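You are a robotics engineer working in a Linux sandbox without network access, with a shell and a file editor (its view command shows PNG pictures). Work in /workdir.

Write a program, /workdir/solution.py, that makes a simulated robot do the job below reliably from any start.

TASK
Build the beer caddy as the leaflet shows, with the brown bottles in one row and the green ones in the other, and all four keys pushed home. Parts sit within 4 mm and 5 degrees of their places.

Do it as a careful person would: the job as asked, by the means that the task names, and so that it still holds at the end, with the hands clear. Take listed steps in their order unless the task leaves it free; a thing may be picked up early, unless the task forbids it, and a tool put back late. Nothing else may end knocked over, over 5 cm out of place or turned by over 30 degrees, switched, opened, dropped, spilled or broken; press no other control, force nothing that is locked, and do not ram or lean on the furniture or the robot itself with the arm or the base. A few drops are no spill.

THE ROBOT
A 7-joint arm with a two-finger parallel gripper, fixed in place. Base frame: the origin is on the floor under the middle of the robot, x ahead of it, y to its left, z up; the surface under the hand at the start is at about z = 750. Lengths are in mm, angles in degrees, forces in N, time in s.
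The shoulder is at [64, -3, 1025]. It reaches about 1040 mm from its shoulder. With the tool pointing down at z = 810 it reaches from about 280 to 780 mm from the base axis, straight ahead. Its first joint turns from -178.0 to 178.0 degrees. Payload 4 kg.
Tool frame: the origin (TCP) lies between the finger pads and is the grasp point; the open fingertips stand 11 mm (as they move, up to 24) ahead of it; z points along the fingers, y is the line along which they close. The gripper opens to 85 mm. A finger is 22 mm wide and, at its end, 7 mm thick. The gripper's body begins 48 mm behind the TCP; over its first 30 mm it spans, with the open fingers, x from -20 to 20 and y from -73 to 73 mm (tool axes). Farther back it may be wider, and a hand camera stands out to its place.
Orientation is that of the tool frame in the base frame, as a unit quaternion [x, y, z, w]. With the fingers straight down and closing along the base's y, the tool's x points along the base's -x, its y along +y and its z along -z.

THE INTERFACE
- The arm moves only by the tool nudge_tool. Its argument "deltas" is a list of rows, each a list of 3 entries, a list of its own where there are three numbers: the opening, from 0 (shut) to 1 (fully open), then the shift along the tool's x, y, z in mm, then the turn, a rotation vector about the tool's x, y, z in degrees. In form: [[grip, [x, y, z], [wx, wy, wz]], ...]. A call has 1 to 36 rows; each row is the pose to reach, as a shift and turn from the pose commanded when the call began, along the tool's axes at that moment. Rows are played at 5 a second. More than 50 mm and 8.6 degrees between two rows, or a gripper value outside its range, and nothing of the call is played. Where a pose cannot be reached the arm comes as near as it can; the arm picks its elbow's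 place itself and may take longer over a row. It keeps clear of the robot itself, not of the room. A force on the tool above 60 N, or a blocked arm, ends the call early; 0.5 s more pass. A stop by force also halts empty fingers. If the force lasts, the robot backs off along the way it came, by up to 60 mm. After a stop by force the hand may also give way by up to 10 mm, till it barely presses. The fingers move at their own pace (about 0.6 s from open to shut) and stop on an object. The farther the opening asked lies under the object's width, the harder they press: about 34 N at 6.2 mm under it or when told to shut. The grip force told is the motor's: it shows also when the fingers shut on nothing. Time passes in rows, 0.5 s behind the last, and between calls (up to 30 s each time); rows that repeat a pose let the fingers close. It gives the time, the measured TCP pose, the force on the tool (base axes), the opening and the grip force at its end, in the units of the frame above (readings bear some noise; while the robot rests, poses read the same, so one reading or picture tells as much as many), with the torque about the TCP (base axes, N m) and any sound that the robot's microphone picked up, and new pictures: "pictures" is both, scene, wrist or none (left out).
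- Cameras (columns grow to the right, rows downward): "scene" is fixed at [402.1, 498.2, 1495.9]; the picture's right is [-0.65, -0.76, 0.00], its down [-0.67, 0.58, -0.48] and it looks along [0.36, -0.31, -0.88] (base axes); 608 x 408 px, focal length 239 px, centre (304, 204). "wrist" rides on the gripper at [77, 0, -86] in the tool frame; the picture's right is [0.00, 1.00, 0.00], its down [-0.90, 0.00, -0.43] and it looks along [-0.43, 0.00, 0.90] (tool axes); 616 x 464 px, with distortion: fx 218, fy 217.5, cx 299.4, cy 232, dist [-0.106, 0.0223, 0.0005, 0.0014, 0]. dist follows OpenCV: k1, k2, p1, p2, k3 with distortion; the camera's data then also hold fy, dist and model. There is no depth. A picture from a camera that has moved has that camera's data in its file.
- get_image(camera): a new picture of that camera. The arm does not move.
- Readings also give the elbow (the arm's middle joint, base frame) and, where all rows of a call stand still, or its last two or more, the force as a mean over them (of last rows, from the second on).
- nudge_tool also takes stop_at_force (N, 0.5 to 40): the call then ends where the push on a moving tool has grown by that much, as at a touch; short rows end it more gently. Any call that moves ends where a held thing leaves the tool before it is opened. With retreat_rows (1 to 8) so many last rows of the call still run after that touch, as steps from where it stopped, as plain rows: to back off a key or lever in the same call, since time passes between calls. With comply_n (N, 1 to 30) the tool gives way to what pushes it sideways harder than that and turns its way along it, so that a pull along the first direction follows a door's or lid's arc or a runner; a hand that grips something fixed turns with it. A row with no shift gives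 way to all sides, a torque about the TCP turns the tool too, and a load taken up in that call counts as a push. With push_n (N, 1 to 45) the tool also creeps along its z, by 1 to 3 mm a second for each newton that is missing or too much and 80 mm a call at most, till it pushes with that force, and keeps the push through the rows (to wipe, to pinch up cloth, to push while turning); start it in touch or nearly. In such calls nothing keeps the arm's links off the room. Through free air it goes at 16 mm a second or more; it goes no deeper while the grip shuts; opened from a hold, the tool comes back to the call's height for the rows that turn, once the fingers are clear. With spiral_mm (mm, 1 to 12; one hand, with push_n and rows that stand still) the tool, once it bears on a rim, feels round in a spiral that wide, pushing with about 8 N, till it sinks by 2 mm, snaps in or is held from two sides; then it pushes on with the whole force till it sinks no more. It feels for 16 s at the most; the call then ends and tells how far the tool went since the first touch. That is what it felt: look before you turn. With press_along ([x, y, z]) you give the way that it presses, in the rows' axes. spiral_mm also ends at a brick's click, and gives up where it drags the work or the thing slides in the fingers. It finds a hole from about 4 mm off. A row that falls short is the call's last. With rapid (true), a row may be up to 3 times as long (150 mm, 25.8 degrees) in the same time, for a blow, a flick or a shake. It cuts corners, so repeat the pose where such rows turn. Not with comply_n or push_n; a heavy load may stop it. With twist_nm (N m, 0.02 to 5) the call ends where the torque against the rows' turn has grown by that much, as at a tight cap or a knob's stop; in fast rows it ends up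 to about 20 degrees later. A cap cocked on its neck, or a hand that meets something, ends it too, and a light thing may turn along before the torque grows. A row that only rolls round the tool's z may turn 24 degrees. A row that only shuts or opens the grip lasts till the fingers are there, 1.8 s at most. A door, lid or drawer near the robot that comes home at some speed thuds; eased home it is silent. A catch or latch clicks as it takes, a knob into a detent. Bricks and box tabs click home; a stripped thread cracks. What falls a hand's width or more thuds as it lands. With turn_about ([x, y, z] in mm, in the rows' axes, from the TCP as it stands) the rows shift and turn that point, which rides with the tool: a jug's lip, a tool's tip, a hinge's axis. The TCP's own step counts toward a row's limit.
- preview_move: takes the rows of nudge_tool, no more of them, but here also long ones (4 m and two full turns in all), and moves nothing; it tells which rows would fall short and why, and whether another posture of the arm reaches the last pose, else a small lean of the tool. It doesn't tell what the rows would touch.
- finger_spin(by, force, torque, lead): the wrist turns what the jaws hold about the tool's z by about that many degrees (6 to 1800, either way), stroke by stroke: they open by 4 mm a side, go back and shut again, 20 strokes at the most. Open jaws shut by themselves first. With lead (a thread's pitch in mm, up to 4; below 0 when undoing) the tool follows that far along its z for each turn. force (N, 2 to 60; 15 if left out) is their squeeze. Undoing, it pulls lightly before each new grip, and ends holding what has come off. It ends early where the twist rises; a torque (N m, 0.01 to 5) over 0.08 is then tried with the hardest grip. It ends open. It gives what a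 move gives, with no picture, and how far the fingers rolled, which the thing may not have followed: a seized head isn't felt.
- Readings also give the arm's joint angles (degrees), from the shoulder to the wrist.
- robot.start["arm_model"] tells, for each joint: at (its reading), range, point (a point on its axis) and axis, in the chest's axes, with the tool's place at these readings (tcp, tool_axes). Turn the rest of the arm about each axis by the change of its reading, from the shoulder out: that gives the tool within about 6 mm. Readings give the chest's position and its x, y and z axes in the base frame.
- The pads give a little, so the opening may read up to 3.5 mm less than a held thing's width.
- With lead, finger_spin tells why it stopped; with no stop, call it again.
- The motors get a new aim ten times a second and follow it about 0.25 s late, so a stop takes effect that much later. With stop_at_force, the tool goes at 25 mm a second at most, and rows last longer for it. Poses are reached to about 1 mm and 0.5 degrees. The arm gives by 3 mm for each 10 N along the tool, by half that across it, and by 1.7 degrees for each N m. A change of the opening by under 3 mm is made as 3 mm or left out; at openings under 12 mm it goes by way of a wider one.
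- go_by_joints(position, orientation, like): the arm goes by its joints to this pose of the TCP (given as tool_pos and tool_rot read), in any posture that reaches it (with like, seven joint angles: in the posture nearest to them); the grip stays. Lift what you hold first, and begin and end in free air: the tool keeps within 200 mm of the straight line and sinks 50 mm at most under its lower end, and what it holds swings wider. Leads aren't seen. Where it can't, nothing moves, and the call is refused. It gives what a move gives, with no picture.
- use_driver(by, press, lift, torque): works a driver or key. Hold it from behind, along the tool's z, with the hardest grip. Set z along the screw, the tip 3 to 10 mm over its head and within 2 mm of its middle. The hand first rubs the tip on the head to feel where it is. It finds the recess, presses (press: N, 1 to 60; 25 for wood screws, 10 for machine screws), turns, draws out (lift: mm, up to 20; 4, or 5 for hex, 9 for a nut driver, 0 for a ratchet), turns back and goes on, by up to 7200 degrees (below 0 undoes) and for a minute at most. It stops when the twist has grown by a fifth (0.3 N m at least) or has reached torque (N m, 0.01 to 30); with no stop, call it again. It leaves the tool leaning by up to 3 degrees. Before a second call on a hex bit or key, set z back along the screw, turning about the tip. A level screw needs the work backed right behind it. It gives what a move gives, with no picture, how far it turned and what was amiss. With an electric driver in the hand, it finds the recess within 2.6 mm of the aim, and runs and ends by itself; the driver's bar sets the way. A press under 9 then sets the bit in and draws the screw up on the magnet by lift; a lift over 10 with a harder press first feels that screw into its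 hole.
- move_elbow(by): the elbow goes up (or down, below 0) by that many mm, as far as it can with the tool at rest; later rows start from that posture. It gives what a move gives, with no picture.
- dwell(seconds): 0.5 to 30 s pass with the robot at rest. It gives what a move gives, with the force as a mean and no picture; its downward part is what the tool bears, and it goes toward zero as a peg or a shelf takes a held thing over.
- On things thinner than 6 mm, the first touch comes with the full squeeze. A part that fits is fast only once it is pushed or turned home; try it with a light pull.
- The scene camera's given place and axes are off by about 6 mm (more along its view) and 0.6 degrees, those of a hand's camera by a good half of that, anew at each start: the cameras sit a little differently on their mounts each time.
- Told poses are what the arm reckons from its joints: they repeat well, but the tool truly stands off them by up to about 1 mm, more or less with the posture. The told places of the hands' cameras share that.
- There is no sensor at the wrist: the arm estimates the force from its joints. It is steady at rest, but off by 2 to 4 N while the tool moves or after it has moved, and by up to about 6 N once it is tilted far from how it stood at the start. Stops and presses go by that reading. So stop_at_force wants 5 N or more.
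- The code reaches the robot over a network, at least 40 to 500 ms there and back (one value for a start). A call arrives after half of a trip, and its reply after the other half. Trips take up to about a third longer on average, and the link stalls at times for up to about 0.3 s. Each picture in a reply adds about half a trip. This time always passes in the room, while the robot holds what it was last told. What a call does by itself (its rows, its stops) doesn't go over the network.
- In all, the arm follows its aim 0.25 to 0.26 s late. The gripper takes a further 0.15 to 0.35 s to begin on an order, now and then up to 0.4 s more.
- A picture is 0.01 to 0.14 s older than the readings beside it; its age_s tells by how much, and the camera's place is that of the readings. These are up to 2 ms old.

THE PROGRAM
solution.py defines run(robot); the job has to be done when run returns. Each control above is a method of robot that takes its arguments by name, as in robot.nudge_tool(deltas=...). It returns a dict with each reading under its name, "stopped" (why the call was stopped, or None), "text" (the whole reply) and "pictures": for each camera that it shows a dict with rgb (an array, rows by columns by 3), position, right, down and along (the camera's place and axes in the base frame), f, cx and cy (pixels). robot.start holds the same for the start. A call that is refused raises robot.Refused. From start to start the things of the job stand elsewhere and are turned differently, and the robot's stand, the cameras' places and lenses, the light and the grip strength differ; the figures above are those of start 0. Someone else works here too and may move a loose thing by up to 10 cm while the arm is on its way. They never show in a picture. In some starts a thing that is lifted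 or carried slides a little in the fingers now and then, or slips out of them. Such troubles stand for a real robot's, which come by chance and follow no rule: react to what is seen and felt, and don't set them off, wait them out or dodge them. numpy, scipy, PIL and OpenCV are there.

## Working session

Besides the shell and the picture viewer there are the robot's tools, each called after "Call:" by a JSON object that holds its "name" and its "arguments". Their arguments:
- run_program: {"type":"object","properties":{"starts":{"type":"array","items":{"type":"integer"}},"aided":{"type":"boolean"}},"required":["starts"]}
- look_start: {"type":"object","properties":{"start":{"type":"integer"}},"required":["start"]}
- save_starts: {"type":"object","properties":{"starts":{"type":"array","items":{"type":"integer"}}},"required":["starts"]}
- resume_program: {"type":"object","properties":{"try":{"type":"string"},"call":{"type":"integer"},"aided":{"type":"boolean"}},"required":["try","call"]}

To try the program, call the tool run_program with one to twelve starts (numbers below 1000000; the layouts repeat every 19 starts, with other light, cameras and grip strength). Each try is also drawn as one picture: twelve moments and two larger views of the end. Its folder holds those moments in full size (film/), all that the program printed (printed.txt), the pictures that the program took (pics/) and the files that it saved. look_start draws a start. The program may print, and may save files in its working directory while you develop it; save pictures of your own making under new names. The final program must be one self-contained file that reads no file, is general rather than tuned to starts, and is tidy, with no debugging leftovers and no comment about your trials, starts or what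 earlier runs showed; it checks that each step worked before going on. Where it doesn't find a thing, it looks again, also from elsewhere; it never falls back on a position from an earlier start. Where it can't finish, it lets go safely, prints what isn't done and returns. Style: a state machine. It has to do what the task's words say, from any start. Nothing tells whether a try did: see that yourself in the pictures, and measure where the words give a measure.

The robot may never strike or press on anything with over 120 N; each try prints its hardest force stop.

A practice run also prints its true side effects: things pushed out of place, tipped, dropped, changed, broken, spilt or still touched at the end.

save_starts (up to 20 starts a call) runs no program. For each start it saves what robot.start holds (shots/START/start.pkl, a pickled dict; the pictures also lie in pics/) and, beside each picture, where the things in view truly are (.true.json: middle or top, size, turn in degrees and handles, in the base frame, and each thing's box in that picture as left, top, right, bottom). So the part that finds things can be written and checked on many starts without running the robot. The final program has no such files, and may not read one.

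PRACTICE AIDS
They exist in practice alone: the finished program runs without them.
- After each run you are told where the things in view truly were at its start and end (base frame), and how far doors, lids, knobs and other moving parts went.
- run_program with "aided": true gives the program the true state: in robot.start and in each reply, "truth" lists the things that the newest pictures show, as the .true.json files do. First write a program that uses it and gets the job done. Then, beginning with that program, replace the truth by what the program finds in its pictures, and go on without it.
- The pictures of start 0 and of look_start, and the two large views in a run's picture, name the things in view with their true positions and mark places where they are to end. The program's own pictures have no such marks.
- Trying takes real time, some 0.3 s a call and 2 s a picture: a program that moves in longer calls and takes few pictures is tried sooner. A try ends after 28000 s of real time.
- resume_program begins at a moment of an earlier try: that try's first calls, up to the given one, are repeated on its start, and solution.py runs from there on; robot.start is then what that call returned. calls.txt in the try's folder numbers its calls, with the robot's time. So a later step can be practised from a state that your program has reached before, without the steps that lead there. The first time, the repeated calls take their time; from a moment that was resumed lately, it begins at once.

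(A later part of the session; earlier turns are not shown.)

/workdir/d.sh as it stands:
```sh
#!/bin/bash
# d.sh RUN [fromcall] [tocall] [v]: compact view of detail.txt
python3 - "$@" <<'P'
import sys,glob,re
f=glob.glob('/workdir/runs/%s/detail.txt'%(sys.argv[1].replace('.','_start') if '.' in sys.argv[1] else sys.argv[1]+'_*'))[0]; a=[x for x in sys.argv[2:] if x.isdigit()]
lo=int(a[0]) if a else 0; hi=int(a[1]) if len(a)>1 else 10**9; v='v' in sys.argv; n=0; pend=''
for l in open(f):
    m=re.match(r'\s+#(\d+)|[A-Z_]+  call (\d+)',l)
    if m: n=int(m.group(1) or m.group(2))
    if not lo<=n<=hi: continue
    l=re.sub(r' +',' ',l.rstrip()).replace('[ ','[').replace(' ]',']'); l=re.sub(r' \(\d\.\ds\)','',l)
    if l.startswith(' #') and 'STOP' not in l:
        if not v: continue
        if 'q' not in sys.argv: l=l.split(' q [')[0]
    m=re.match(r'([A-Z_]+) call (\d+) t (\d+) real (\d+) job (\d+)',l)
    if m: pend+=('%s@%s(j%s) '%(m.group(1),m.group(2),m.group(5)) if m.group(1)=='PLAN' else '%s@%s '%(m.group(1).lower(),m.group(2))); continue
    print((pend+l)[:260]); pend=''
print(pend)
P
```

Call:
{"name": "run_program", "arguments": {"starts": [62,63,64,65,66,67], "aided": true}}

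```text
start 62: the program ran to its end; ended at 499 s after 185 calls; force stops 0; side effects: none; picture: runs/030_start62/film.png
truly, at the start (base frame, mm): caddy floor middle [541.0, -53.0, 763.0], turned -20.0 degrees; caddy end middle [498.0, -483.0, 892.0], turned -89.0 degrees; caddy side middle [497.0, -395.0, 798.0], turned 1.0 degrees; short divider middle [415.0, -264.0, 788.0], turned -89.0 degrees; caddy end middle [498.0, -439.0, 892.0], turned -89.0 degrees; caddy side middle [496.0, -351.0, 798.0], turned 1.0 degrees; short divider middle [575.0, -262.0, 788.0], turned -89.0 degrees; long divider middle [496.0, -307.0, 790.0], turned 1.0 degrees; caddy handle middle [480.0, 221.0, 778.0], turned 0.0 degrees; wedge key middle [556.0, 184.0, 780.0], turned 160.0 degrees; wedge key middle [481.0, 164.0, 780.0], turned 73.0 degrees; wedge key middle [281.0, 210.0, 761.0], turned 100.0 degrees; wedge key middle [669.0, 144.0, 772.0], turned 124.0 degrees; amber ale bottle middle [324.0, 297.0, 853.0], turned 171.0 degrees; amber ale bottle middle [455.0, 300.0, 853.0], turned 56.0 degrees; amber ale bottle middle [566.0, 286.0, 853.0], turned 95.0 degrees
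truly, at the end (base frame, mm): caddy floor middle [447.0, -56.0, 763.0], turned -89.0 degrees; caddy end middle [448.0, -159.0, 884.0], turned -89.0 degrees; caddy side middle [497.0, -395.0, 798.0], turned 1.0 degrees; short divider middle [415.0, -264.0, 788.0], turned -89.0 degrees; caddy end middle [445.0, 46.0, 884.0], turned -89.0 degrees; caddy side middle [496.0, -351.0, 798.0], turned 1.0 degrees; short divider middle [575.0, -262.0, 788.0], turned -89.0 degrees; long divider middle [496.0, -307.0, 790.0], turned 1.0 degrees; caddy handle middle [480.0, 221.0, 778.0], turned 0.0 degrees; wedge key middle [556.0, 184.0, 780.0], turned 160.0 degrees; wedge key middle [481.0, 164.0, 780.0], turned 73.0 degrees; wedge key middle [281.0, 210.0, 761.0], turned 100.0 degrees; wedge key middle [669.0, 144.0, 772.0], turned 124.0 degrees; amber ale bottle middle [324.0, 297.0, 853.0], turned 171.0 degrees; amber ale bottle middle [455.0, 300.0, 853.0], turned 56.0 degrees; amber ale bottle middle [566.0, 286.0, 853.0], turned 95.0 degrees
Trouble: dropped
Trouble: dropped
Not done: floor key, floor key, side, side, long divider, short divider, short divider, brown bottle, brown bottle, brown bottle, green bottle, green bottle, green bottle, handle into one end, handle into the other end, handle key, handle key
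END job 2 calls 185 t 498 real 832

start 63: the program ran to its end; ended at 699 s after 242 calls; force stops 0; side effects: none; picture: runs/030_start63/film.png
truly, at the start (base frame, mm): caddy floor middle [416.0, -146.0, 763.0], turned 29.0 degrees; caddy end middle [506.0, -536.0, 892.0], turned -89.0 degrees; caddy side middle [504.0, -448.0, 798.0], turned 1.0 degrees; short divider middle [421.0, -318.0, 788.0], turned -89.0 degrees; caddy end middle [505.0, -492.0, 892.0], turned -89.0 degrees; caddy side middle [503.0, -404.0, 798.0], turned 1.0 degrees; short divider middle [581.0, -314.0, 788.0], turned -89.0 degrees; long divider middle [502.0, -360.0, 790.0], turned 1.0 degrees; caddy handle middle [480.0, 171.0, 778.0], turned 0.0 degrees; wedge key middle [351.0, 84.0, 772.0], turned 0.0 degrees; wedge key middle [426.0, 247.0, 780.0], turned 154.0 degrees; wedge key middle [469.0, 91.0, 780.0], turned -31.0 degrees; wedge key middle [662.0, 175.0, 772.0], turned 98.0 degrees; amber ale bottle middle [375.0, 240.0, 853.0], turned -90.0 degrees; amber ale bottle middle [480.0, 240.0, 853.0], turned -90.0 degrees; amber ale bottle middle [615.0, 239.0, 853.0], turned 176.0 degrees
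truly, at the end (base frame, mm): caddy floor middle [466.0, -122.0, 763.0], turned 88.0 degrees; caddy end middle [532.0, -59.0, 794.0], turned 178.0 degrees; caddy side middle [504.0, -448.0, 798.0], turned 1.0 degrees; short divider middle [421.0, -318.0, 788.0], turned -89.0 degrees; caddy end middle [657.0, -7.0, 769.0], turned -2.0 degrees; caddy side middle [503.0, -404.0, 798.0], turned 1.0 degrees; short divider middle [581.0, -314.0, 788.0], turned -89.0 degrees; long divider middle [502.0, -360.0, 790.0], turned 1.0 degrees; caddy handle middle [480.0, 171.0, 778.0], turned 0.0 degrees; wedge key middle [351.0, 84.0, 772.0], turned 0.0 degrees; wedge key middle [426.0, 247.0, 780.0], turned 154.0 degrees; wedge key middle [469.0, 91.0, 780.0], turned -31.0 degrees; wedge key middle [662.0, 175.0, 772.0], turned 98.0 degrees; amber ale bottle middle [375.0, 240.0, 853.0], turned -90.0 degrees; amber ale bottle middle [480.0, 240.0, 853.0], turned -90.0 degrees; amber ale bottle middle [615.0, 239.0, 853.0], turned 176.0 degrees
Trouble: dropped
Trouble: the hand touched something
Trouble: the hand touched something
Trouble: the hand touched something
Trouble: the hand touched something
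Trouble: the end is not in its place
Not done: end, end, floor key, floor key, side, side, long divider, short divider, short divider, brown bottle, brown bottle, brown bottle, green bottle, green bottle, green bottle, handle into one end, handle into the other end, handle key, handle key
END job 0 calls 242 t 698 real 1195

start 64: the program ran to its end; ended at 471 s after 192 calls; force stops 0; side effects: none; picture: runs/030_start64/film.png
truly, at the start (base frame, mm): caddy floor middle [591.0, -41.0, 763.0], turned 17.0 degrees; caddy end middle [517.0, -470.0, 892.0], turned -91.0 degrees; caddy side middle [519.0, -382.0, 798.0], turned -1.0 degrees; short divider middle [442.0, -248.0, 788.0], turned -91.0 degrees; caddy end middle [518.0, -426.0, 892.0], turned -91.0 degrees; caddy side middle [520.0, -338.0, 798.0], turned -1.0 degrees; short divider middle [602.0, -251.0, 788.0], turned -91.0 degrees; long divider middle [521.0, -294.0, 790.0], turned -1.0 degrees; caddy handle middle [530.0, 221.0, 778.0], turned 0.0 degrees; wedge key middle [361.0, 299.0, 772.0], turned -136.0 degrees; wedge key middle [373.0, 107.0, 757.0], turned 77.0 degrees; wedge key middle [605.0, 131.0, 762.0], turned 57.0 degrees; wedge key middle [708.0, 169.0, 772.0], turned -81.0 degrees; amber ale bottle middle [425.0, 290.0, 853.0], turned -90.0 degrees; amber ale bottle middle [450.0, 156.0, 853.0], turned -142.0 degrees; amber ale bottle middle [635.0, 290.0, 853.0], turned -90.0 degrees
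truly, at the end (base frame, mm): caddy floor middle [497.0, -41.0, 763.0], turned -90.0 degrees; caddy end middle [497.0, 61.0, 884.0], turned -90.0 degrees; caddy side middle [519.0, -382.0, 798.0], turned -1.0 degrees; short divider middle [442.0, -248.0, 788.0], turned -91.0 degrees; caddy end middle [497.0, -143.0, 884.0], turned -90.0 degrees; caddy side middle [520.0, -338.0, 798.0], turned -1.0 degrees; short divider middle [602.0, -251.0, 788.0], turned -91.0 degrees; long divider middle [521.0, -294.0, 790.0], turned -1.0 degrees; caddy handle middle [530.0, 221.0, 778.0], turned 0.0 degrees; wedge key middle [361.0, 299.0, 772.0], turned -136.0 degrees; wedge key middle [373.0, 107.0, 757.0], turned 77.0 degrees; wedge key middle [605.0, 131.0, 762.0], turned 57.0 degrees; wedge key middle [708.0, 169.0, 772.0], turned -81.0 degrees; amber ale bottle middle [425.0, 290.0, 853.0], turned -90.0 degrees; amber ale bottle middle [430.0, 500.0, 845.0], turned -116.0 degrees; amber ale bottle middle [635.0, 290.0, 853.0], turned -90.0 degrees
Trouble: dropped
Trouble: dropped
Not done: floor key, floor key, side, side, long divider, short divider, short divider, brown bottle, brown bottle, brown bottle, green bottle, green bottle, green bottle, handle into one end, handle into the other end, handle key, handle key
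END job 2 calls 192 t 471 real 852

start 65: the program ran to its end; ended at 1007 s after 302 calls; force stops 0; side effects: none; picture: runs/030_start65/film.png
truly, at the start (base frame, mm): caddy floor middle [537.0, -16.0, 763.0], turned 177.0 degrees; caddy end middle [489.0, -462.0, 892.0], turned -95.0 degrees; caddy side middle [497.0, -374.0, 798.0], turned -5.0 degrees; short divider middle [430.0, -235.0, 788.0], turned -95.0 degrees; caddy end middle [493.0, -418.0, 892.0], turned -95.0 degrees; caddy side middle [502.0, -330.0, 798.0], turned -5.0 degrees; short divider middle [589.0, -250.0, 788.0], turned -95.0 degrees; long divider middle [506.0, -287.0, 790.0], turned -5.0 degrees; caddy handle middle [480.0, 221.0, 778.0], turned 0.0 degrees; wedge key middle [598.0, 132.0, 762.0], turned -90.0 degrees; wedge key middle [564.0, 158.0, 769.0], turned -74.0 degrees; wedge key middle [281.0, 128.0, 757.0], turned 22.0 degrees; wedge key middle [649.0, 117.0, 772.0], turned -50.0 degrees; amber ale bottle middle [336.0, 297.0, 853.0], turned -79.0 degrees; amber ale bottle middle [489.0, 302.0, 853.0], turned 103.0 degrees; amber ale bottle middle [585.0, 290.0, 853.0], turned -90.0 degrees
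truly, at the end (base frame, mm): caddy floor middle [471.0, -32.0, 763.0], turned 93.0 degrees; caddy end middle [478.0, -135.0, 884.0], turned -87.0 degrees; caddy side middle [497.0, -375.0, 798.0], turned -5.0 degrees; short divider middle [430.0, -235.0, 788.0], turned -95.0 degrees; caddy end middle [465.0, 70.0, 884.0], turned -87.0 degrees; caddy side middle [502.0, -330.0, 798.0], turned -5.0 degrees; short divider middle [589.0, -250.0, 788.0], turned -95.0 degrees; long divider middle [506.0, -287.0, 790.0], turned -5.0 degrees; caddy handle middle [480.0, 221.0, 778.0], turned 0.0 degrees; wedge key middle [598.0, 132.0, 762.0], turned -90.0 degrees; wedge key middle [564.0, 158.0, 769.0], turned -74.0 degrees; wedge key middle [281.0, 128.0, 757.0], turned 22.0 degrees; wedge key middle [649.0, 117.0, 772.0], turned -50.0 degrees; amber ale bottle middle [336.0, 297.0, 853.0], turned -79.0 degrees; amber ale bottle middle [489.0, 302.0, 853.0], turned 103.0 degrees; amber ale bottle middle [585.0, 290.0, 853.0], turned -90.0 degrees
Trouble: dropped
Trouble: the side is not where it was
Trouble: the hand touched something
Trouble: the hand touched something
Trouble: the end is not where it was
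Trouble: dropped
Not done: floor key, floor key, side, side, long divider, short divider, short divider, brown bottle, brown bottle, brown bottle, green bottle, green bottle, green bottle, handle into one end, handle into the other end, handle key, handle key
END job 2 calls 302 t 1006 real 2033

start 66: the program ran to its end; ended at 734 s after 259 calls; force stops 0; side effects: none; picture: runs/030_start66/film.png
truly, at the start (base frame, mm): caddy floor middle [519.0, 65.0, 763.0], turned 152.0 degrees; caddy end middle [496.0, -386.0, 892.0], turned -89.0 degrees; caddy side middle [494.0, -298.0, 798.0], turned 1.0 degrees; short divider middle [411.0, -168.0, 788.0], turned -89.0 degrees; caddy end middle [495.0, -342.0, 892.0], turned -89.0 degrees; caddy side middle [493.0, -254.0, 798.0], turned 1.0 degrees; short divider middle [571.0, -164.0, 788.0], turned -89.0 degrees; long divider middle [492.0, -210.0, 790.0], turned 1.0 degrees; caddy handle middle [479.0, 315.0, 778.0], turned 0.0 degrees; wedge key middle [517.0, 239.0, 782.0], turned -139.0 degrees; wedge key middle [554.0, 247.0, 780.0], turned 1.0 degrees; wedge key middle [651.0, 395.0, 772.0], turned -54.0 degrees; wedge key middle [690.0, 316.0, 772.0], turned 50.0 degrees; amber ale bottle middle [350.0, 395.0, 853.0], turned 100.0 degrees; amber ale bottle middle [460.0, 392.0, 853.0], turned -154.0 degrees; amber ale bottle middle [584.0, 384.0, 853.0], turned -90.0 degrees
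truly, at the end (base frame, mm): caddy floor middle [446.0, 46.0, 763.0], turned -90.0 degrees; caddy end middle [446.0, 149.0, 884.0], turned -90.0 degrees; caddy side middle [494.0, -298.0, 798.0], turned 1.0 degrees; short divider middle [411.0, -168.0, 788.0], turned -89.0 degrees; caddy end middle [446.0, -56.0, 884.0], turned -90.0 degrees; caddy side middle [493.0, -254.0, 798.0], turned 1.0 degrees; short divider middle [571.0, -164.0, 788.0], turned -89.0 degrees; long divider middle [492.0, -210.0, 790.0], turned 1.0 degrees; caddy handle middle [479.0, 315.0, 778.0], turned 0.0 degrees; wedge key middle [517.0, 239.0, 782.0], turned -139.0 degrees; wedge key middle [554.0, 247.0, 780.0], turned 1.0 degrees; wedge key middle [651.0, 395.0, 772.0], turned -54.0 degrees; wedge key middle [690.0, 316.0, 772.0], turned 50.0 degrees; amber ale bottle middle [350.0, 395.0, 853.0], turned 100.0 degrees; amber ale bottle middle [460.0, 392.0, 853.0], turned -154.0 degrees; amber ale bottle middle [584.0, 384.0, 853.0], turned -90.0 degrees
Trouble: the floor is not where it was
Trouble: dropped
Trouble: dropped
Trouble: the end is not where it was
Not done: floor key, floor key, side, side, long divider, short divider, short divider, brown bottle, brown bottle, brown bottle, green bottle, green bottle, green bottle, handle into one end, handle into the other end, handle key, handle key
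END job 2 calls 259 t 734 real 1534

start 67: the program ran to its end; ended at 1314 s after 413 calls; force stops 0; side effects: none; picture: runs/030_start67/film.png
truly, at the start (base frame, mm): caddy floor middle [372.0, -136.0, 763.0], turned 3.0 degrees; caddy end middle [409.0, -520.0, 892.0], turned -103.0 degrees; caddy side middle [428.0, -434.0, 798.0], turned -13.0 degrees; short divider middle [379.0, -287.0, 788.0], turned -103.0 degrees; caddy end middle [418.0, -477.0, 892.0], turned -103.0 degrees; caddy side middle [438.0, -391.0, 798.0], turned -13.0 degrees; short divider middle [535.0, -323.0, 788.0], turned -103.0 degrees; long divider middle [447.0, -348.0, 790.0], turned -13.0 degrees; caddy handle middle [430.0, 171.0, 778.0], turned 0.0 degrees; wedge key middle [429.0, 97.0, 780.0], turned 159.0 degrees; wedge key middle [257.0, 244.0, 772.0], turned 3.0 degrees; wedge key middle [507.0, 129.0, 780.0], turned 129.0 degrees; wedge key middle [628.0, 131.0, 772.0], turned -153.0 degrees; amber ale bottle middle [325.0, 240.0, 853.0], turned -90.0 degrees; amber ale bottle middle [430.0, 240.0, 853.0], turned -90.0 degrees; amber ale bottle middle [555.0, 235.0, 853.0], turned -94.0 degrees
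truly, at the end (base frame, mm): caddy floor middle [524.0, -95.0, 763.0], turned 91.0 degrees; caddy end middle [522.0, 8.0, 884.0], turned -90.0 degrees; caddy side middle [428.0, -434.0, 798.0], turned -13.0 degrees; short divider middle [379.0, -287.0, 788.0], turned -103.0 degrees; caddy end middle [525.0, -199.0, 884.0], turned 91.0 degrees; caddy side middle [438.0, -391.0, 798.0], turned -13.0 degrees; short divider middle [537.0, -324.0, 788.0], turned -103.0 degrees; long divider middle [447.0, -348.0, 790.0], turned -13.0 degrees; caddy handle middle [430.0, 171.0, 778.0], turned 0.0 degrees; wedge key middle [429.0, 97.0, 780.0], turned 159.0 degrees; wedge key middle [257.0, 244.0, 772.0], turned 3.0 degrees; amber ale bottle middle [325.0, 240.0, 853.0], turned -90.0 degrees; amber ale bottle middle [430.0, 240.0, 853.0], turned -90.0 degrees; amber ale bottle middle [555.0, 235.0, 853.0], turned -94.0 degrees; pale ale bottle middle [705.0, 298.0, 845.0], turned -164.0 degrees; pale ale bottle middle [430.0, 327.0, 853.0], turned -90.0 degrees
Trouble: dropped
Trouble: the short divider is not where it was
Trouble: the short divider is not where it was
Trouble: the end is not where it was
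Trouble: no way to take a end
Trouble: dropped
Not done: floor key, floor key, side, side, long divider, short divider, short divider, brown bottle, brown bottle, brown bottle, green bottle, green bottle, green bottle, handle into one end, handle into the other end, handle key, handle key
END job 2 calls 413 t 1314 real 2555
```

```bash
cd /workdir; for s in 62 63 64; do echo == $s; ./d.sh 030.$s | grep -v "key pic\|stock pic\|mount\|site \|hold pic\|slide pic.*still\|touch beyond\|floor d " | cut -c1-200 | sed -n '/DROP end/,$p'; done
```

```text
== 62
carry@52 DROP end at [489.9 -439.4 971.3]
TROUBLE dropped
recover@55 rise@57 survey@57  UNEXPECTED caddy end [489.0, -439.0, 892.0] yaw -89.0 tilt 0 off 8
 [11] panel pic 73 end at [488.6 -440. 892.3] z [0. -0. 100.] sh 0.79 n 843 score 1.29 T-est [0.4 1. -0.3] yaw -0.0 tilt 0/0.1 (11.5s)
 check_panels ['end'] (19.0s)
examine@73  [17] panel pic 80 end at [488.6 -439.3 892.8] z [0. -0. 100.] sh 0.81 n 1791 score 1.94 T-est [0.4 0.3 -0.8] yaw 0.2 tilt 0/0.1
PLAN@80(j0)  plan end: end at [488.6 -439.3 892.8] tilt 0 g2 -> [102. 0. 0.]
inspect@80 pick@80  [18] refit pic 83 end d [-0.4 -0.3 0.2] sh 0.90 n 189 T-est [0.9 0.6 -0.8] yaw -0.0 tilt 0/0.1
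seat@100  UNEXPECTED caddy floor [446.0, -60.0, 763.0] yaw -90.0 tilt 0 off 8
release@114 verify@116  [30] seat pic 117 d [0.8 0.3 -0.6 -0.7 0.2 0.5] cad [-0.1 -0. 0.1 0.1 0.] sh 0.82 n 172 err 0.25 T-est [0.4 -0. 0.4] yaw -0.0 tilt 0/0.7
PLAN@117(j1)  plan end: end at [498.2 -483.5 892.] tilt 0 g2 -> [-102. 0. 0.]
inspect@117 pick@117  [31] refit pic 120 end d [-0.1 0.6 -0.1] sh 0.76 n 161 T-est [-0.1 -0.1 0.] yaw 0.3 tilt 0/0.0
DROP end at [497.9 -482.4 932.2]
TROUBLE dropped
recover@127 rise@129 survey@129  [33] panel pic 145 end at [498.9 -483. 893.5] z [0. -1. 100.] sh 0.80 n 689 score 1.17 T-est [0.1 0.1 -1.5] yaw 0.2 tilt 0/0.5
 check_panels ['end'] (12.5s)
examine@145  [39] panel pic 153 end at [498.5 -483. 892.9] z [0. -0. 100.] sh 0.84 n 1773 score 2.03 T-est [0.5 -0. -0.9] yaw 0.5 tilt 0/0.2
PLAN@153(j1)  plan end: end at [498.5 -483. 892.9] tilt 0 g2 -> [-102. 0. 0.]
inspect@153 pick@153  [40] refit pic 156 end d [-0.1 -0.3 0.4] sh 0.75 n 158 T-est [0.6 0.2 -0.9] yaw 0.1 tilt 0/0.2
release@182 verify@184  [51] seat pic 185 d [-0.3 -0.5 -1. -0.7 -0.1 -0.1] cad [0. -0.1 -0.2 0. 0.] sh 0.92 n 318 err 0.29 T-est [-0.3 -0.7 1.2] yaw 0.3 tilt 0/0.7
PLAN@185(j2) 
== 63
carry@50 DROP end at [465.4 -137.4 1223.6]
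 #53 STOP {'heard': 'thud'} [-0.4 -1.1 1.]
TROUBLE dropped
recover@54 rise@56 survey@56  UNEXPECTED caddy floor [465.0, -102.0, 763.0] yaw 91.0 tilt 0 off 5
 UNEXPECTED caddy end [651.0, 13.0, 769.0] yaw 1.0 tilt 95 off 163
 [11] panel pic 73 end at [650.4 12.6 769.6] z [-4. -99. -9.] sh 0.79 n 2499 score 2.01 T-est [-0. 0.5 0.8] yaw -23.0 tilt 95/95.3 (46.2s)
 check_panels ['end'] (51.9s)
examine@73  [17] panel pic 82 end at [650.3 12.6 769.4] z [-4. -99. -9.] sh 0.82 n 3884 score 2.71 T-est [-0. 0.3 0.8] yaw -23.0 tilt 95/95.3 (14.0s)
PLAN@82(j0)  plan end: end at [506. -536.5 892.] tilt 0 g4 -> [102. 0. 0.]
inspect@82 pick@82  [18] refit pic 85 end d [-0.6 0.7 -0.] sh 0.90 n 233 T-est [0.6 -0.2 0.] yaw -0.2 tilt 0/0.0
approach@95  #96 STOP stopped in row 9: the force on the tool changed by as much a [-1.4 -0.4 2.]
TROUBLE the hand touched something
approach@100  #101 STOP stopped in row 9: the force on the tool changed by as much a [-1.7 -0.3 1.6]
TROUBLE the hand touched something
release@117 survey@119  [29] panel pic 135 end at [507.9 -536.4 893.3] z [-0. 1. 100.] sh 0.79 n 509 score 0.99 T-est [-0.1 -0.4 -1.3] yaw -0.2 tilt 0/0.4 (18.2s)
 check_panels ['end'] (26.3s)
examine@135  [35] panel pic 143 end at [508. -536.3 892.8] z [-0. 0. 100.] sh 0.81 n 1456 score 1.75 T-est [0. -0.3 -0.8] yaw 0.2 tilt 0/0.3
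PLAN@143(j0)  plan end: end at [508. -536.3 892.8] tilt 0 g4 -> [102. 0. 0.]
inspect@143 pick@143  [36] refit pic 146 end d [-0.5 0.4 0.5] sh 0.85 n 216 T-est [-0.5 0.2 -0.8] yaw -0.3 tilt 0/0.3
approach@156  #157 STOP stopped in row 9: the force on the tool changed by as much a [0.9 -0.7 0.2]
TROUBLE the hand touched something
approach@161  #162 STOP stopped in row 9: the force on the tool changed by as much a [-0.1 -0.6 3.]
TROUBLE the hand touched something
recover@162 carry@163  [42] slide pic 164 SLID [0.2 0.1 1.6] y 0.3 sh 0.83 n 93 T-est [-0.2 -0.7 -1.2] yaw 0.2 tilt 2/1.9
release@178 survey@180  [47] panel pic 196 end at [508.7 -537.2 893.] z [0. 1. 100.] sh 0.80 n 593 score 1.09 T-est [-0.3 -1.2 -1.] yaw -0.4 tilt 0/0.4
 check_panels ['end'] (14.6s)
examine@196  [53] panel pic 204 end at [508.7 -536.1 892.9] z [-0. 0. 100.] sh 0.86 n 1822 score 2.10 T-est [-0.3 -0.1 -0.9] yaw -0.3 tilt 0/0.2
PLAN@204(j0)  plan end: end at [508.7 -536.1 892.9] tilt 0 g18 -> [102. 0. 0.]
inspect@204 pick@204  [54] refit pic 206 end d [-0.5 0. -0.1] sh 0.90 n 332 T-est [-0.8 -0.1 -0.9] yaw -0.2 tilt 0/0.2
approach@216 align@217  UNEXPECTED caddy end [470.0, 54.0, 901.0] yaw -88.0 tilt 3 off 5
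 UNEXPECTED caddy end [650.0, 17.0, 782.0] yaw 98.0 tilt 96 off 13
 [58] slide pic 218 SLID [-3.3 5.6 3.2] y -0.3 sh 0.72 n 98 T-est [0.5 -0.3 5.7] yaw 0.9 tilt 3/3.6
 UNEXPECTED caddy end [469.0, 50.0, 903.0] yaw -89.0 tilt 2 off 8
 UNEXPECTED caddy end [651.0, 17.0, 780.0] yaw 97.0 tilt 96 off 11
 [60] slide pic 220 SLID [-3.6 5.2 5.4] y -0.3 sh 0.68 n 98 T-est [0.1 -0.4 5.6] yaw 0.1 tilt 2/2.5
 UNEXPECTED caddy end [469.0, 49.0, 903.0] yaw -89.0 tilt 2 off 7
 UNEXPECTED caddy end [651.0, 16.0, 780.0] yaw 97.0 tilt 96 off 11
 [62] slide pic 222 SLID [0.1 0.1 2.3] y -0.2 sh 0.66 n 98 T-est [-8.8 -0. 0.9] yaw 0.5 tilt 2/2.7
 UNEXPECTED caddy end [474.0, 44.0, 895.0] yaw -89.0 tilt 6 off 11
 UNEXPECTED caddy end [659.0, -2.0, 794.0] yaw 102.0 tilt 93 off 30
 [64] slide pic 224 SLID [-0.1 -0. -0.7] y -0.3 sh 0.55 n 98 T-est [-17. 0. 2.8] yaw 0.8 tilt 6/3.0
insert@225  #227 STOP stopped in row 5: the force on the tool changed by as much a [-0.1 0.5 2.3]
seat@230  UNEXPECTED caddy floor [468.0, -122.0, 763.0] yaw 87.0 tilt 0 off 16
 UNEXPECTED caddy end [479.0, 21.0, 895.0] yaw -90.0 tilt 8 off 18
 UNEXPECTED caddy end [668.0, -13.0, 795.0] yaw 105.0 tilt 93 off 40
release@232 verify@234  UNEXPECTED caddy end [532.0, -59.0, 794.0] yaw 178.0 tilt 92 off 96
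 UNEXPECTED caddy end [657.0, -7.0, 769.0] yaw -2.0 tilt 95 off 21
 [67] seat pic 235 d [0.4 -3. 0.4 -0.1 -0.3 0.9] cad [-0.8 1.4 0. 1. 0.] sh 0.24 n 79 err 0.76 T-est [-60.5 38.1 -90.4] yaw -1.1 tilt 92/0.3
 [68] seat pic 239 d [1.1 -2.9 1.6 -0.3 0.2 0.3] cad [-0.6 1.2 0.1 1. 0.] sh 0.17 n 207 err 0.87 T-est [-60.5 37.6 -92.1] yaw -0.5 tilt 92/0.3
TROUBLE the end is not in its place
recover@239 finish@240 
== 64
carry@73 DROP end at [502.6 -425.4 1005.6]
 #75 STOP {'heard': 'thud'} [0.1 0.9 -0.4]
TROUBLE dropped
recover@76 rise@78 survey@78  UNEXPECTED caddy end [501.0, -425.0, 892.0] yaw -91.0 tilt 0 off 17
 [17] panel pic 94 end at [517.2 -469.6 892.6] z [-0. 1. 100.] sh 0.52 n 295 score 0.29 T-est [-0.2 -0.4 -0.6] yaw 0.7 tilt 0/0.4 (17.7s)
 [18] panel pic 94 end at [501.2 -425.7 892.6] z [0. 0. 100.] sh 0.82 n 928 score 1.41 T-est [-0.2 0.7 -0.6] yaw 0.6 tilt 0/0.1 (11.6s)
 check_panels ['end', 'end'] (36.7s)
examine@94  [24] panel pic 102 end at [501. -425.6 892.5] z [0. -0. 100.] sh 0.84 n 1946 score 2.11 T-est [-0.1 0.6 -0.5] yaw 0.6 tilt 0/0.2 (11.3s)
 [25] panel pic 109 end at [517.1 -469.6 892.7] z [-0. -0. 100.] sh 0.89 n 1049 score 1.67 T-est [-0. -0.4 -0.7] yaw 0.4 tilt 0/0.1
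PLAN@109(j0)  plan end: end at [501. -425.6 892.5] tilt 0 g2 -> [102. 0. 0.]
inspect@109 pick@109  [26] refit pic 112 end d [-0.2 -0.1 0.3] sh 0.93 n 199 T-est [0.1 0.7 -0.5] yaw 0.3 tilt 0/0.2
release@138 verify@140  [37] seat pic 141 d [0.7 0.7 -0. 0.3 0.2 -0.3] cad [-0.1 0.1 0.1 -0. 0.] sh 0.91 n 191 err 0.24 T-est [-0.7 -0.2 -0.1] yaw -0.1 tilt 0/0.3
PLAN@141(j1)  plan end: end at [517.1 -469.6 892.7] tilt 0 g2 -> [-102. 0. 0.]
inspect@141 pick@141  [38] refit pic 143 end d [-0.1 -0.3 0.1] sh 0.91 n 192 T-est [0.1 -0.1 -0.7] yaw 0.2 tilt 0/0.1
DROP end at [516.5 -469.5 907.2]
TROUBLE dropped
recover@150 carry@151  UNEXPECTED caddy end [517.0, -469.0, 912.0] yaw -91.0 tilt 0 off 25
 [40] slide pic 152 SLID [-4.7 24.4 0.1] y 0.1 sh 0.88 n 95 T-est [-0.1 -0.6 -0.5] yaw 0.2 tilt 0/0.0
release@174 verify@176  UNEXPECTED caddy end [497.0, 65.0, 884.0] yaw -90.0 tilt 0 off 5
 [50] seat pic 177 d [-3.2 1.3 1.1 0.1 1. 0.3] cad [-0.4 -0.2 0.5 0.1 0.] sh 0.89 n 415 err 0.91 T-est [1.4 -0.9 -1.7] yaw -0.3 tilt 0/1.0
 [51] seat pic 181 d [-4.2 0.6 0.3 0. 0.1 0.] cad [-0.5 -0.4 -0.1 0. 0.] sh 0.84 n 1226 err 1.06 T-est [0.7 0.1 -0.1] yaw -0.1 tilt 0/0.1
release@189 verify@191  [54] seat pic 192 d [-0.8 0.3 0. -0.1 0.3 -0.2] cad [-1.1 -0. 0.4 0.1 0.] sh 0.96 n 448 err 0.22 T-est [0.8 1.4 -0.4] yaw 0.2 tilt 0/0.3
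PLAN@192(j2) 
```

```bash
cd /workdir && for s in 65 66 67; do echo == $s; ./d.sh 030.$s | grep -v "key pic\|stock pic\|mount\|site \|touch beyond\|floor d \|refit pic\|seat pic" | awk '/DROP end/{on=1} /hang@/{h=1} /examine@|PLAN@/{h=0} on && (h || !/hold pic|slide pic/)' | cut -c1-190; done
```

```text
== 65
carry@52 DROP end at [452.6 -374.5 1034.2]
TROUBLE dropped
recover@55 rise@57 survey@57  UNEXPECTED caddy end [417.0, -334.0, 884.0] yaw -95.0 tilt 43 off 113
 [11] panel pic 73 side at [497.3 -370.1 800.7] z [-1. -9. 100.] sh 0.64 n 735 score 0.82 T-est [0.9 -1.6 -2.9] yaw 0.7 tilt 5/5.1 (37.5s)
 [12] panel pic 73 end at [489.3 -462.5 892.7] z [0. -0. 100.] sh 0.65 n 609 score 0.77 T-est [-0.4 0.4 -0.7] yaw 0.1 tilt 0/0.2 (53.9s)
 check_panels ['side', 'end'] (99.3s)
examine@73  UNEXPECTED wedge key [598.0, 132.0, 762.0] yaw -90.0 tilt 96 off 5
 [18] panel pic 84 side at [502. -330.3 798.7] z [0. 0. 100.] sh 0.58 n 1069 score 0.78 T-est [-0.1 0.3 -0.7] yaw 0.4 tilt 0/0.3 (57.4s)
TROUBLE the side is not where it was
recover@84 rise@85 survey@85  UNEXPECTED caddy side [498.0, -372.0, 798.0] yaw -5.0 tilt 5 off 42
 [19] panel pic 101 end at [489.5 -462.6 892.2] z [0. -0. 100.] sh 0.64 n 577 score 0.71 T-est [-0.6 0.6 -0.2] yaw -0.1 tilt 0/0.3 (42.7s)
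 check_panels ['end'] (53.0s)
examine@101  [25] panel pic 107 end at [489.3 -461.7 892.5] z [0. -0. 100.] sh 0.74 n 1729 score 1.64 T-est [-0.3 -0.3 -0.5] yaw 0.6 tilt 0/0.1 (50.0s)
PLAN@107(j0)  plan set down the end: end at [489.3 -461.7 892.5] tilt 0 g32 -> [630. -50. 750.]
 UNEXPECTED caddy end [417.0, -333.0, 884.0] yaw -95.0 tilt 43 off 120
 #116 STOP stopped in row 3: the held thing left the tool; the commande [-0.9 0.7 -1.9]
TROUBLE the hand touched something
recover@116 rise@117 survey@117  [28] panel pic 134 end at [488.9 -462.1 892.3] z [0. 0. 100.] sh 0.79 n 458 score 0.93 T-est [-1. 1. -0.3] yaw 0.7 tilt 0/0.2 (22.3s)
 check_panels ['end'] (30.1s)
examine@134  [34] panel pic 141 end at [488.7 -461.5 892.7] z [0. -0. 100.] sh 0.84 n 1481 score 1.84 T-est [-0.8 0.4 -0.7] yaw 0.7 tilt 0/0.2
PLAN@141(j0)  plan set down the end: end at [488.7 -461.5 892.7] tilt 0 g32 -> [630. -50. 750.]
 #148 STOP stopped in row 6: the held thing left the tool; the commande [0.4 0.6 -1.4]
TROUBLE the hand touched something
recover@148 rise@149 survey@149  UNEXPECTED caddy end [473.0, -599.0, 770.0] yaw 85.0 tilt 97 off 184
 UNEXPECTED caddy side [497.0, -372.0, 798.0] yaw -5.0 tilt 5 off 42
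 [37] panel pic 166 end at [477.5 -393.7 887.] z [-3. -37. 93.] sh 0.62 n 345 score 0.48 T-est [-61.2 57.3 17.9] yaw -4.2 tilt 43/22.0 (25.0s)
 [38] panel pic 166 end at [498. -411.7 888.6] z [11. -46. 88.] sh 0.72 n 353 score 0.69 T-est [-84.5 64.3 38.9] yaw -2.4 tilt 43/28.4 (27.3s)
 check_panels ['end', 'end'] (59.1s)
examine@166  [44] panel pic 172 end at [473.6 -598.7 773.6] z [0. -99. -13.] sh 0.79 n 1608 score 1.70 T-est [0.6 3.5 0.9] yaw 0.8 tilt 97/97.6 (47.8s)
 [45] panel pic 179 end at [417.2 -333.2 884.3] z [20. -66. 73.] sh 0.87 n 2376 score 2.47 T-est [-0.2 0.3 -0.] yaw -9.5 tilt 43/43.2 (54.6s)
PLAN@179(j0)  plan end: end at [417.2 -333.2 884.3] tilt 43 g0 -> [102. 0. 0.]
PLAN@210(j1)  plan set down the end: end at [473.6 -598.7 773.6] tilt 97 g42 -> [630. -50. 750.]
 UNEXPECTED caddy side [497.0, -373.0, 798.0] yaw -5.0 tilt 2 off 43
hang@220  UNEXPECTED caddy end [477.0, -566.0, 1010.0] yaw -96.0 tilt 5 off 111
 UNEXPECTED caddy side [497.0, -375.0, 798.0] yaw -5.0 tilt 0 off 45
 [60] hang pic 221 d [-0. 0.1 0. -0.6 0.4 -1.3] z [-2. 31. 95.] sh 0.71 n 197 T-est [0.1 -12.6 -0.7] yaw 1.7 tilt 5/18.3
carry@221  UNEXPECTED caddy end [638.0, -58.0, 1207.0] yaw -48.0 tilt 11 off 10
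 [62] slide pic 224 SLID [0.6 0.7 0.9] y 0.4 sh 0.49 n 345 T-est [0.7 -7.9 -1.5] yaw 1.2 tilt 11/1.2
 UNEXPECTED caddy end [635.0, -56.0, 927.0] yaw -48.0 tilt 9 off 7
 [63] slide pic 226 still y 0.5 sh 0.47 n 345 T-est [0.7 -7. -1.5] yaw 1.5 tilt 9/0.1
approach@226 align@227  UNEXPECTED caddy end [634.0, -55.0, 900.0] yaw -48.0 tilt 9 off 6
 [64] slide pic 228 still y 0.2 sh 0.42 n 345 T-est [0. -5.9 -1.6] yaw 1.4 tilt 9/0.2
 [65] hold pic 228 xzp [-0.2 -0.4 0.1] cad [1.9 -0.4 -0. -0.3 0.] sh 0.29 n 8 sup 0.48 T-est [0.1 -6.2 -1.8] yaw 1.4 tilt 9/0.2 | T-est [-2.7 0.8 0.]
release@232 examine@234  UNEXPECTED caddy floor [469.0, -33.0, 763.0] yaw 92.0 tilt 0 off 9
 UNEXPECTED caddy end [583.0, 3.0, 844.0] yaw -49.0 tilt 48 off 82
 UNEXPECTED caddy end [465.0, 77.0, 884.0] yaw -88.0 tilt 4 off 18
 [66] panel pic 241 end at [599.3 -13.2 877.9] z [-1. -36. 93.] sh 0.32 n 434 score -0.31 T-est [-1.6 33.5 -23.5] yaw 0.3 tilt 48/20.9 (21.6s)
TROUBLE the end is not where it was
recover@241 rise@242 survey@242  [67] panel pic 258 end at [583.7 3.5 844.6] z [-0. -74. 67.] sh 0.82 n 3041 score 2.52 T-est [-0.9 0.5 -0.4] yaw -0.3 tilt 48/47.9 (72.2s)
 check_panels ['end'] (81.4s)
examine@258  [73] panel pic 265 end at [583.5 3.6 844.4] z [0. -74. 67.] sh 0.84 n 4514 score 3.21 T-est [-0.8 0.2 -0.3] yaw -0.1 tilt 48/47.9 (15.4s)
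PLAN@265(j1)  plan end: end at [583.5 3.6 844.4] tilt 47 g7 -> [-102. 0. 0.]
DROP end at [582.4 3. 863.8]
TROUBLE dropped
recover@275 carry@276  UNEXPECTED caddy end [590.0, -3.0, 874.0] yaw -49.0 tilt 46 off 18
 UNEXPECTED caddy end [549.0, -267.0, 1148.0] yaw -50.0 tilt 41 off 5
PLAN@302(j2) 
== 66
carry@75 DROP end at [494.6 -342.7 969.8]
TROUBLE dropped
recover@78 rise@80 survey@80  [17] panel pic 96 end at [496.5 -342.6 892.7] z [0. -0. 100.] sh 0.77 n 1301 score 1.53 T-est [-1.5 0.7 -0.6] yaw -0.2 tilt 0/0.3 (33.0s)
 check_panels ['end'] (41.7s)
examine@96  [23] panel pic 103 end at [496.5 -342.3 892.6] z [0. -0. 100.] sh 0.81 n 2313 score 2.18 T-est [-1.5 0.3 -0.6] yaw -0.1 tilt 0/0.2 (12.4s)
PLAN@103(j0)  plan end: end at [496.5 -342.3 892.6] tilt 0 g0 -> [102. 0. 0.]
PLAN@134(j1)  plan end: end at [498.3 -386.3 892.] tilt 0 g0 -> [-102. 0. 0.]
carry@141 DROP end at [488.1 -380.2 949.9]
TROUBLE dropped
recover@144 rise@146 survey@146  UNEXPECTED caddy end [497.0, -523.0, 768.0] yaw 91.0 tilt 98 off 185
 [38] panel pic 162 end at [490.6 -439.2 881.9] z [-2. 65. 76.] sh 0.38 n 543 score -0.09 T-est [6.9 -137.6 -32.7] yaw 0.0 tilt 98/40.2 (64.6s)
 check_panels ['end'] (74.2s)
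examine@162  [44] panel pic 169 end at [480.8 -415.5 911.] z [0. 81. 58.] sh 0.31 n 965 score -0.52 T-est [13.1 -179.1 4.7] yaw -0.4 tilt 98/54.5 (72.3s)
TROUBLE the end is not where it was
recover@169 rise@170 survey@170  [45] panel pic 186 end at [496. -512.3 779.7] z [-1. -100. 10.] sh 0.48 n 630 score 0.26 T-est [-1.3 12.7 9.5] yaw 3.0 tilt 98/84.3 (48.6s)
 check_panels ['end'] (56.9s)
examine@186  [51] panel pic 196 end at [498.3 -523.1 775.6] z [-0. -99. -15.] sh 0.92 n 3170 score 2.96 T-est [1.3 7.5 1.] yaw -0.5 tilt 98/98.4 (71.4s)
PLAN@196(j1)  plan set down the end: end at [498.3 -523.1 775.6] tilt 98 g42 -> [405. -525. 750.]
hang@206  UNEXPECTED caddy end [496.0, -486.0, 1012.0] yaw -89.0 tilt 11 off 111
 [54] hang pic 207 d [-0.1 4.1 7.3 2.8 0.5 0.9] z [-1. 19. 98.] sh 0.84 n 193 T-est [-2.2 1.2 -12.1] yaw -0.5 tilt 11/10.8
carry@207  UNEXPECTED caddy end [445.0, -452.0, 1040.0] yaw -89.0 tilt 8 off 12
 [56] slide pic 209 SLID [-0.1 0.2 1.3] y 0.3 sh 0.71 n 300 T-est [-1.7 1.5 -11.8] yaw -0.7 tilt 8/8.5
 UNEXPECTED caddy end [403.0, -524.0, 917.0] yaw -97.0 tilt 0 off 12
 [57] slide pic 211 still y 0.1 sh 0.71 n 300 T-est [-1.7 1.3 -11.8] yaw -0.2 tilt 0/0.3
approach@211 align@212  UNEXPECTED caddy end [404.0, -524.0, 889.0] yaw -98.0 tilt 1 off 13
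 [58] slide pic 213 still y 0.2 sh 0.70 n 300 T-est [-1.4 0.9 -12.6] yaw -0.6 tilt 1/0.3
 [59] hold pic 213 xzp [-0.2 -0.6 0.1] cad [0. 0. 0. 0. 0.] sh 0.74 n 171 sup 0.67 T-est [-1.3 0.6 -12.9] yaw -0.5 tilt 1/0.2 | T-est [-0.7 -1.8 0.]
release@217 examine@219  [60] panel pic 227 end at [405.8 -524.8 884.2] z [0. -0. 100.] sh 0.88 n 1483 score 1.97 T-est [-1.9 0.5 -0.2] yaw -0.2 tilt 0/0.1
PLAN@227(j1)  plan end: end at [405.8 -524.8 884.2] tilt 0 g2 -> [-102. 0. 0.]
PLAN@259(j2) 
== 67
carry@81 DROP end at [399.4 -299.3 1107.6]
 #83 STOP {'heard': 'thud'} [-1.1 -1.5 1.8]
TROUBLE dropped
recover@84 rise@86 survey@86  UNEXPECTED caddy end [550.0, -260.0, 801.0] yaw -103.0 tilt 103 off 65
 [18] panel pic 102 side at [437.7 -389.9 799.1] z [-0. -1. 100.] sh 0.67 n 930 score 0.99 T-est [0.5 -1. -1.1] yaw -0.4 tilt 0/0.4 (42.7s)
 [19] panel pic 102 side at [437.7 -389.9 799.3] z [-0. -1. 100.] sh 0.67 n 920 score 0.98 T-est [0.6 -1. -1.3] yaw -0.5 tilt 0/0.4 (32.8s)
 [20] panel pic 102 short divider at [379. -285.8 789.3] z [1. -0. 100.] sh 0.58 n 476 score 0.50 T-est [0.2 -1.1 -1.3] yaw -0.5 tilt 0/0.6 (28.9s)
 [21] panel pic 102 long divider at [456.8 -406.2 791.3] z [1. -6. 100.] sh 1.00 n 19 score 0.22 T-est [-22.1 54.7 2.] yaw -0.5 tilt 0/3.3 (36.8s)
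 [22] panel pic 102 end at [408. -519.3 893.4] z [0. 1. 100.] sh 0.81 n 677 score 1.17 T-est [1.1 -0.5 -1.4] yaw -0.6 tilt 0/0.5 (11.6s)
 [23] panel pic 102 short divider at [608.9 -220.5 788.3] z [18. 82. -54.] sh 0.40 n 393 score -0.02 T-est [94.9 -59.9 -58.1] yaw -27.1 tilt 0/122.8 (35.7s)
 check_panels ['short divider', 'short divider', 'long divider', 'side', 'side', 'end'] (195.4s)
examine@102  UNEXPECTED caddy side [428.0, -434.0, 798.0] yaw -13.0 tilt 0 off 41
 UNEXPECTED short divider [535.0, -323.0, 788.0] yaw -103.0 tilt 0 off 114
 UNEXPECTED long divider [447.0, -348.0, 790.0] yaw -13.0 tilt 0 off 44
 [29] panel pic 112 short divider at [379.3 -285.9 788.4] z [-0. 1. 100.] sh 0.60 n 818 score 0.73 T-est [-0.1 -1.1 -0.4] yaw -0.3 tilt 0/0.3 (43.7s)
TROUBLE the short divider is not where it was
recover@112 rise@113 survey@113  [30] panel pic 129 end at [408.4 -520.1 892.2] z [0. -0. 100.] sh 0.84 n 733 score 1.26 T-est [0.5 0.2 -0.2] yaw -0.5 tilt 0/0.2
 [31] panel pic 129 short divider at [609.5 -220.6 788.4] z [19. 82. -54.] sh 0.44 n 466 score 0.11 T-est [94.8 -60.5 -58.2] yaw -26.7 tilt 0/122.7 (30.8s)
 check_panels ['short divider', 'end'] (46.3s)
examine@129  [37] panel pic 138 short divider at [609.1 -220.8 788.] z [18. 85. -50.] sh 0.40 n 672 score -0.03 T-est [95. -56.1 -61.3] yaw -27.0 tilt 0/119.8 (37.6s)
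TROUBLE the short divider is not where it was
recover@138 rise@139 survey@139  [38] panel pic 155 end at [408.4 -518.8 893.6] z [0. -1. 100.] sh 0.78 n 555 score 0.98 T-est [0.9 -1. -1.6] yaw -0.3 tilt 0/0.6 (19.8s)
 [39] panel pic 155 short divider at [609. -221.1 787.3] z [17. 86. -49.] sh 0.45 n 493 score 0.15 T-est [95.4 -53.8 -62.3] yaw -27.2 tilt 0/119.3 (27.8s)
 check_panels ['short divider', 'end'] (55.9s)
examine@155  [45] panel pic 164 short divider at [609.2 -222.1 785.] z [16. 92. -36.] sh 0.42 n 736 score 0.04 T-est [96.4 -40.4 -68.9] yaw -27.6 tilt 0/111.4 (38.7s)
 [46] panel pic 172 end at [408.3 -519.3 892.2] z [0. 0. 100.] sh 0.81 n 1534 score 1.78 T-est [0.8 -0.5 -0.2] yaw -0.4 tilt 0/0.1 (15.6s)
PLAN@172(j0)  plan set down the end: end at [408.3 -519.3 892.2] tilt 0 g30 -> [330. -125. 750.]
hang@181  UNEXPECTED caddy end [408.0, -518.0, 925.0] yaw -103.0 tilt 0 off 12
 [49] hang pic 182 d [0.1 1.5 0.7 -0.8 0.2 0.] z [0. -1. 100.] sh 0.47 n 197 T-est [0.2 -0.8 -13.2] yaw -0.3 tilt 0/0.6
carry@182  UNEXPECTED caddy end [367.0, -180.0, 1170.0] yaw -91.0 tilt 1 off 14
 [51] slide pic 186 SLID [11.2 7.7 0.8] y -0.1 sh 0.85 n 226 T-est [0.4 -1.1 -0.5] yaw -0.5 tilt 1/1.0
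 [52] slide pic 188 still y -0.2 sh 0.82 n 226 T-est [0.7 -0.5 0.1] yaw -0.2 tilt 0/0.3
approach@188 align@189  [53] slide pic 190 still y -0.0 sh 0.83 n 226 T-est [0.8 -0.5 0.7] yaw -0.2 tilt 0/0.3
 [54] hold pic 190 xzp [-0.6 -0.2 0.2] cad [-0. -1.1 0.1 -0.4 0.] sh 0.85 n 334 sup 0.67 T-est [0.7 -0.8 0.1] yaw -0.3 tilt 0/0.3 | T-est [-1.1 1.8 -0.1]
release@194 examine@196  [55] panel pic 203 end at [328.9 -125. 884.4] z [0. 0. 100.] sh 0.88 n 1499 score 1.98 T-est [0.1 0. -0.4] yaw -0.0 tilt 0/0.1
PLAN@203(j0)  plan end: end at [328.9 -125. 884.4] tilt 0 g0 -> [102. 0. 0.]
carry@210  UNEXPECTED caddy end [403.0, -80.0, 1037.0] yaw -107.0 tilt 3 off 6
 UNEXPECTED short divider [535.0, -324.0, 788.0] yaw -103.0 tilt 1 off 114
release@233 verify@235  UNEXPECTED caddy end [551.0, -260.0, 801.0] yaw -104.0 tilt 103 off 71
PLAN@236(j1)  plan end: end at [406.5 -524.2 892.] tilt 0 g2 -> [-102. 0. 0.]
TROUBLE the end is not where it was
recover@239 rise@240 survey@240  [70] panel pic 256 short divider at [598.8 -226.7 777.3] z [18. 98. -2.] sh 0.46 n 451 score 0.11 T-est [85.9 -6. -78.9] yaw -27.0 tilt 1/91.1 (25.0s)
 [71] panel pic 256 end at [431.4 -565.2 890.1] z [1. 28. 96.] sh 0.35 n 248 score -0.15 T-est [44.8 286.3 -177.2] yaw -0.6 tilt 103/16.3 (36.1s)
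 check_panels ['short divider', 'end'] (69.2s)
examine@256  [77] panel pic 265 short divider at [610.3 -222.1 785.2] z [18. 91. -37.] sh 0.42 n 684 score 0.01 T-est [96.7 -44.9 -68.6] yaw -27.1 tilt 1/112.0 (44.2s)
 [78] panel pic 274 end at [550.6 -259.7 801.2] z [27. -93. -23.] sh 0.85 n 2396 score 2.40 T-est [0.4 0.3 0.3] yaw -42.9 tilt 103/103.4 (68.2s)
PLAN@274(j1)  plan None
 plan None
TROUBLE no way to take a end
recover@274 rise@275 survey@275  [79] panel pic 291 short divider at [580.4 -231. 788.4] z [20. 95. -26.] sh 0.79 n 264 score 0.64 T-est [65.1 -34. -73.] yaw -26.9 tilt 1/105.1 (59.5s)
 check_panels ['short divider'] (67.8s)
examine@291  [85] panel pic 300 short divider at [580.6 -230.6 788.2] z [19. 94. -30.] sh 0.77 n 401 score 0.76 T-est [65.6 -36.4 -71.9] yaw -27.0 tilt 1/107.4 (67.6s)
PLAN@300(j1)  plan set down the end: end at [550.6 -259.7 801.2] tilt 103 g45 -> [330. -100. 750.]
 plan set down the end: end at [550.6 -259.7 801.2] tilt 103 g45 -> [330. -100. 750.]
hang@311  UNEXPECTED caddy end [566.0, -277.0, 1031.0] yaw 31.0 tilt 15 off 158
 UNEXPECTED short divider [537.0, -324.0, 788.0] yaw -103.0 tilt 0 off 103
 [88] hang pic 312 d [-1.6 2.4 0.6 2.2 0.3 0.7] z [-23. -8. 97.] sh 0.43 n 209 T-est [0.7 4. -6.6] yaw 1.3 tilt 15/14.1
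carry@312  UNEXPECTED caddy end [504.0, -236.0, 1146.0] yaw 31.0 tilt 12 off 8
 [90] slide pic 314 still y 0.2 sh 0.75 n 322 T-est [-0.4 4.6 -6.6] yaw 1.3 tilt 12/11.8
 UNEXPECTED caddy end [325.0, -103.0, 922.0] yaw 28.0 tilt 1 off 9
 [91] slide pic 316 still y 0.6 sh 0.74 n 322 T-est [-0.3 4.9 -7.2] yaw -0.1 tilt 1/0.2
approach@316 align@317  UNEXPECTED caddy end [326.0, -103.0, 895.0] yaw 28.0 tilt 1 off 8
 [92] slide pic 318 still y 0.4 sh 0.72 n 322 T-est [-0.2 4.9 -6.6] yaw -0.1 tilt 1/0.2
 [93] hold pic 318 xzp [1.1 0.4 0.7] cad [-0.8 0.8 0.1 0.2 0.] sh 0.45 n 216 sup 0.69 T-est [-0. 2.4 -6.4] yaw -0.4 tilt 1/0.8 | T-est [-1.2 -0.4 -0.1]
release@322 examine@324  [94] panel pic 331 end at [332.3 -99. 884.3] z [-0. -0. 100.] sh 0.79 n 1315 score 1.58 T-est [-1.2 -0.1 -0.4] yaw -0.2 tilt 0/0.2
PLAN@331(j1)  plan end: end at [332.3 -99. 884.3] tilt 0 g0 -> [-102. 0. 0.]
DROP end at [333.3 -99.2 909.5]
TROUBLE dropped
recover@341 rise@343 survey@343  UNEXPECTED caddy end [330.0, -91.0, 884.0] yaw 27.0 tilt 0 off 9
 [97] panel pic 359 end at [330.3 -90.6 884.6] z [0. 0. 100.] sh 0.84 n 2769 score 2.51 T-est [-0.3 0.5 -0.6] yaw -0.3 tilt 0/0.0 (15.2s)
 [98] panel pic 359 short divider at [536.8 -323.1 788.9] z [-0. 1. 100.] sh 0.74 n 510 score 0.90 T-est [-0.4 0.9 -1.] yaw -0.1 tilt 0/0.5 (40.6s)
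 check_panels ['short divider', 'end'] (64.3s)
examine@359  [104] panel pic 368 short divider at [536.8 -323.2 788.3] z [-1. 0. 100.] sh 0.78 n 857 score 1.26 T-est [-0.4 0.8 -0.3] yaw -0.2 tilt 0/0.3
 [105] panel pic 375 end at [330.3 -90.4 884.6] z [-0. 0. 100.] sh 0.84 n 3881 score 2.98 T-est [-0.4 0.6 -0.6] yaw -0.3 tilt 0/0.1 (12.0s)
PLAN@375(j1)  plan end: end at [330.3 -90.4 884.6] tilt 0 g0 -> [-102. 0. 0.]
approach@388 align@389  UNEXPECTED caddy end [523.0, -244.0, 889.0] yaw 90.0 tilt 0 off 7
release@405 verify@407  UNEXPECTED caddy end [525.0, -199.0, 884.0] yaw 91.0 tilt 0 off 4
PLAN@413(j2) 
```

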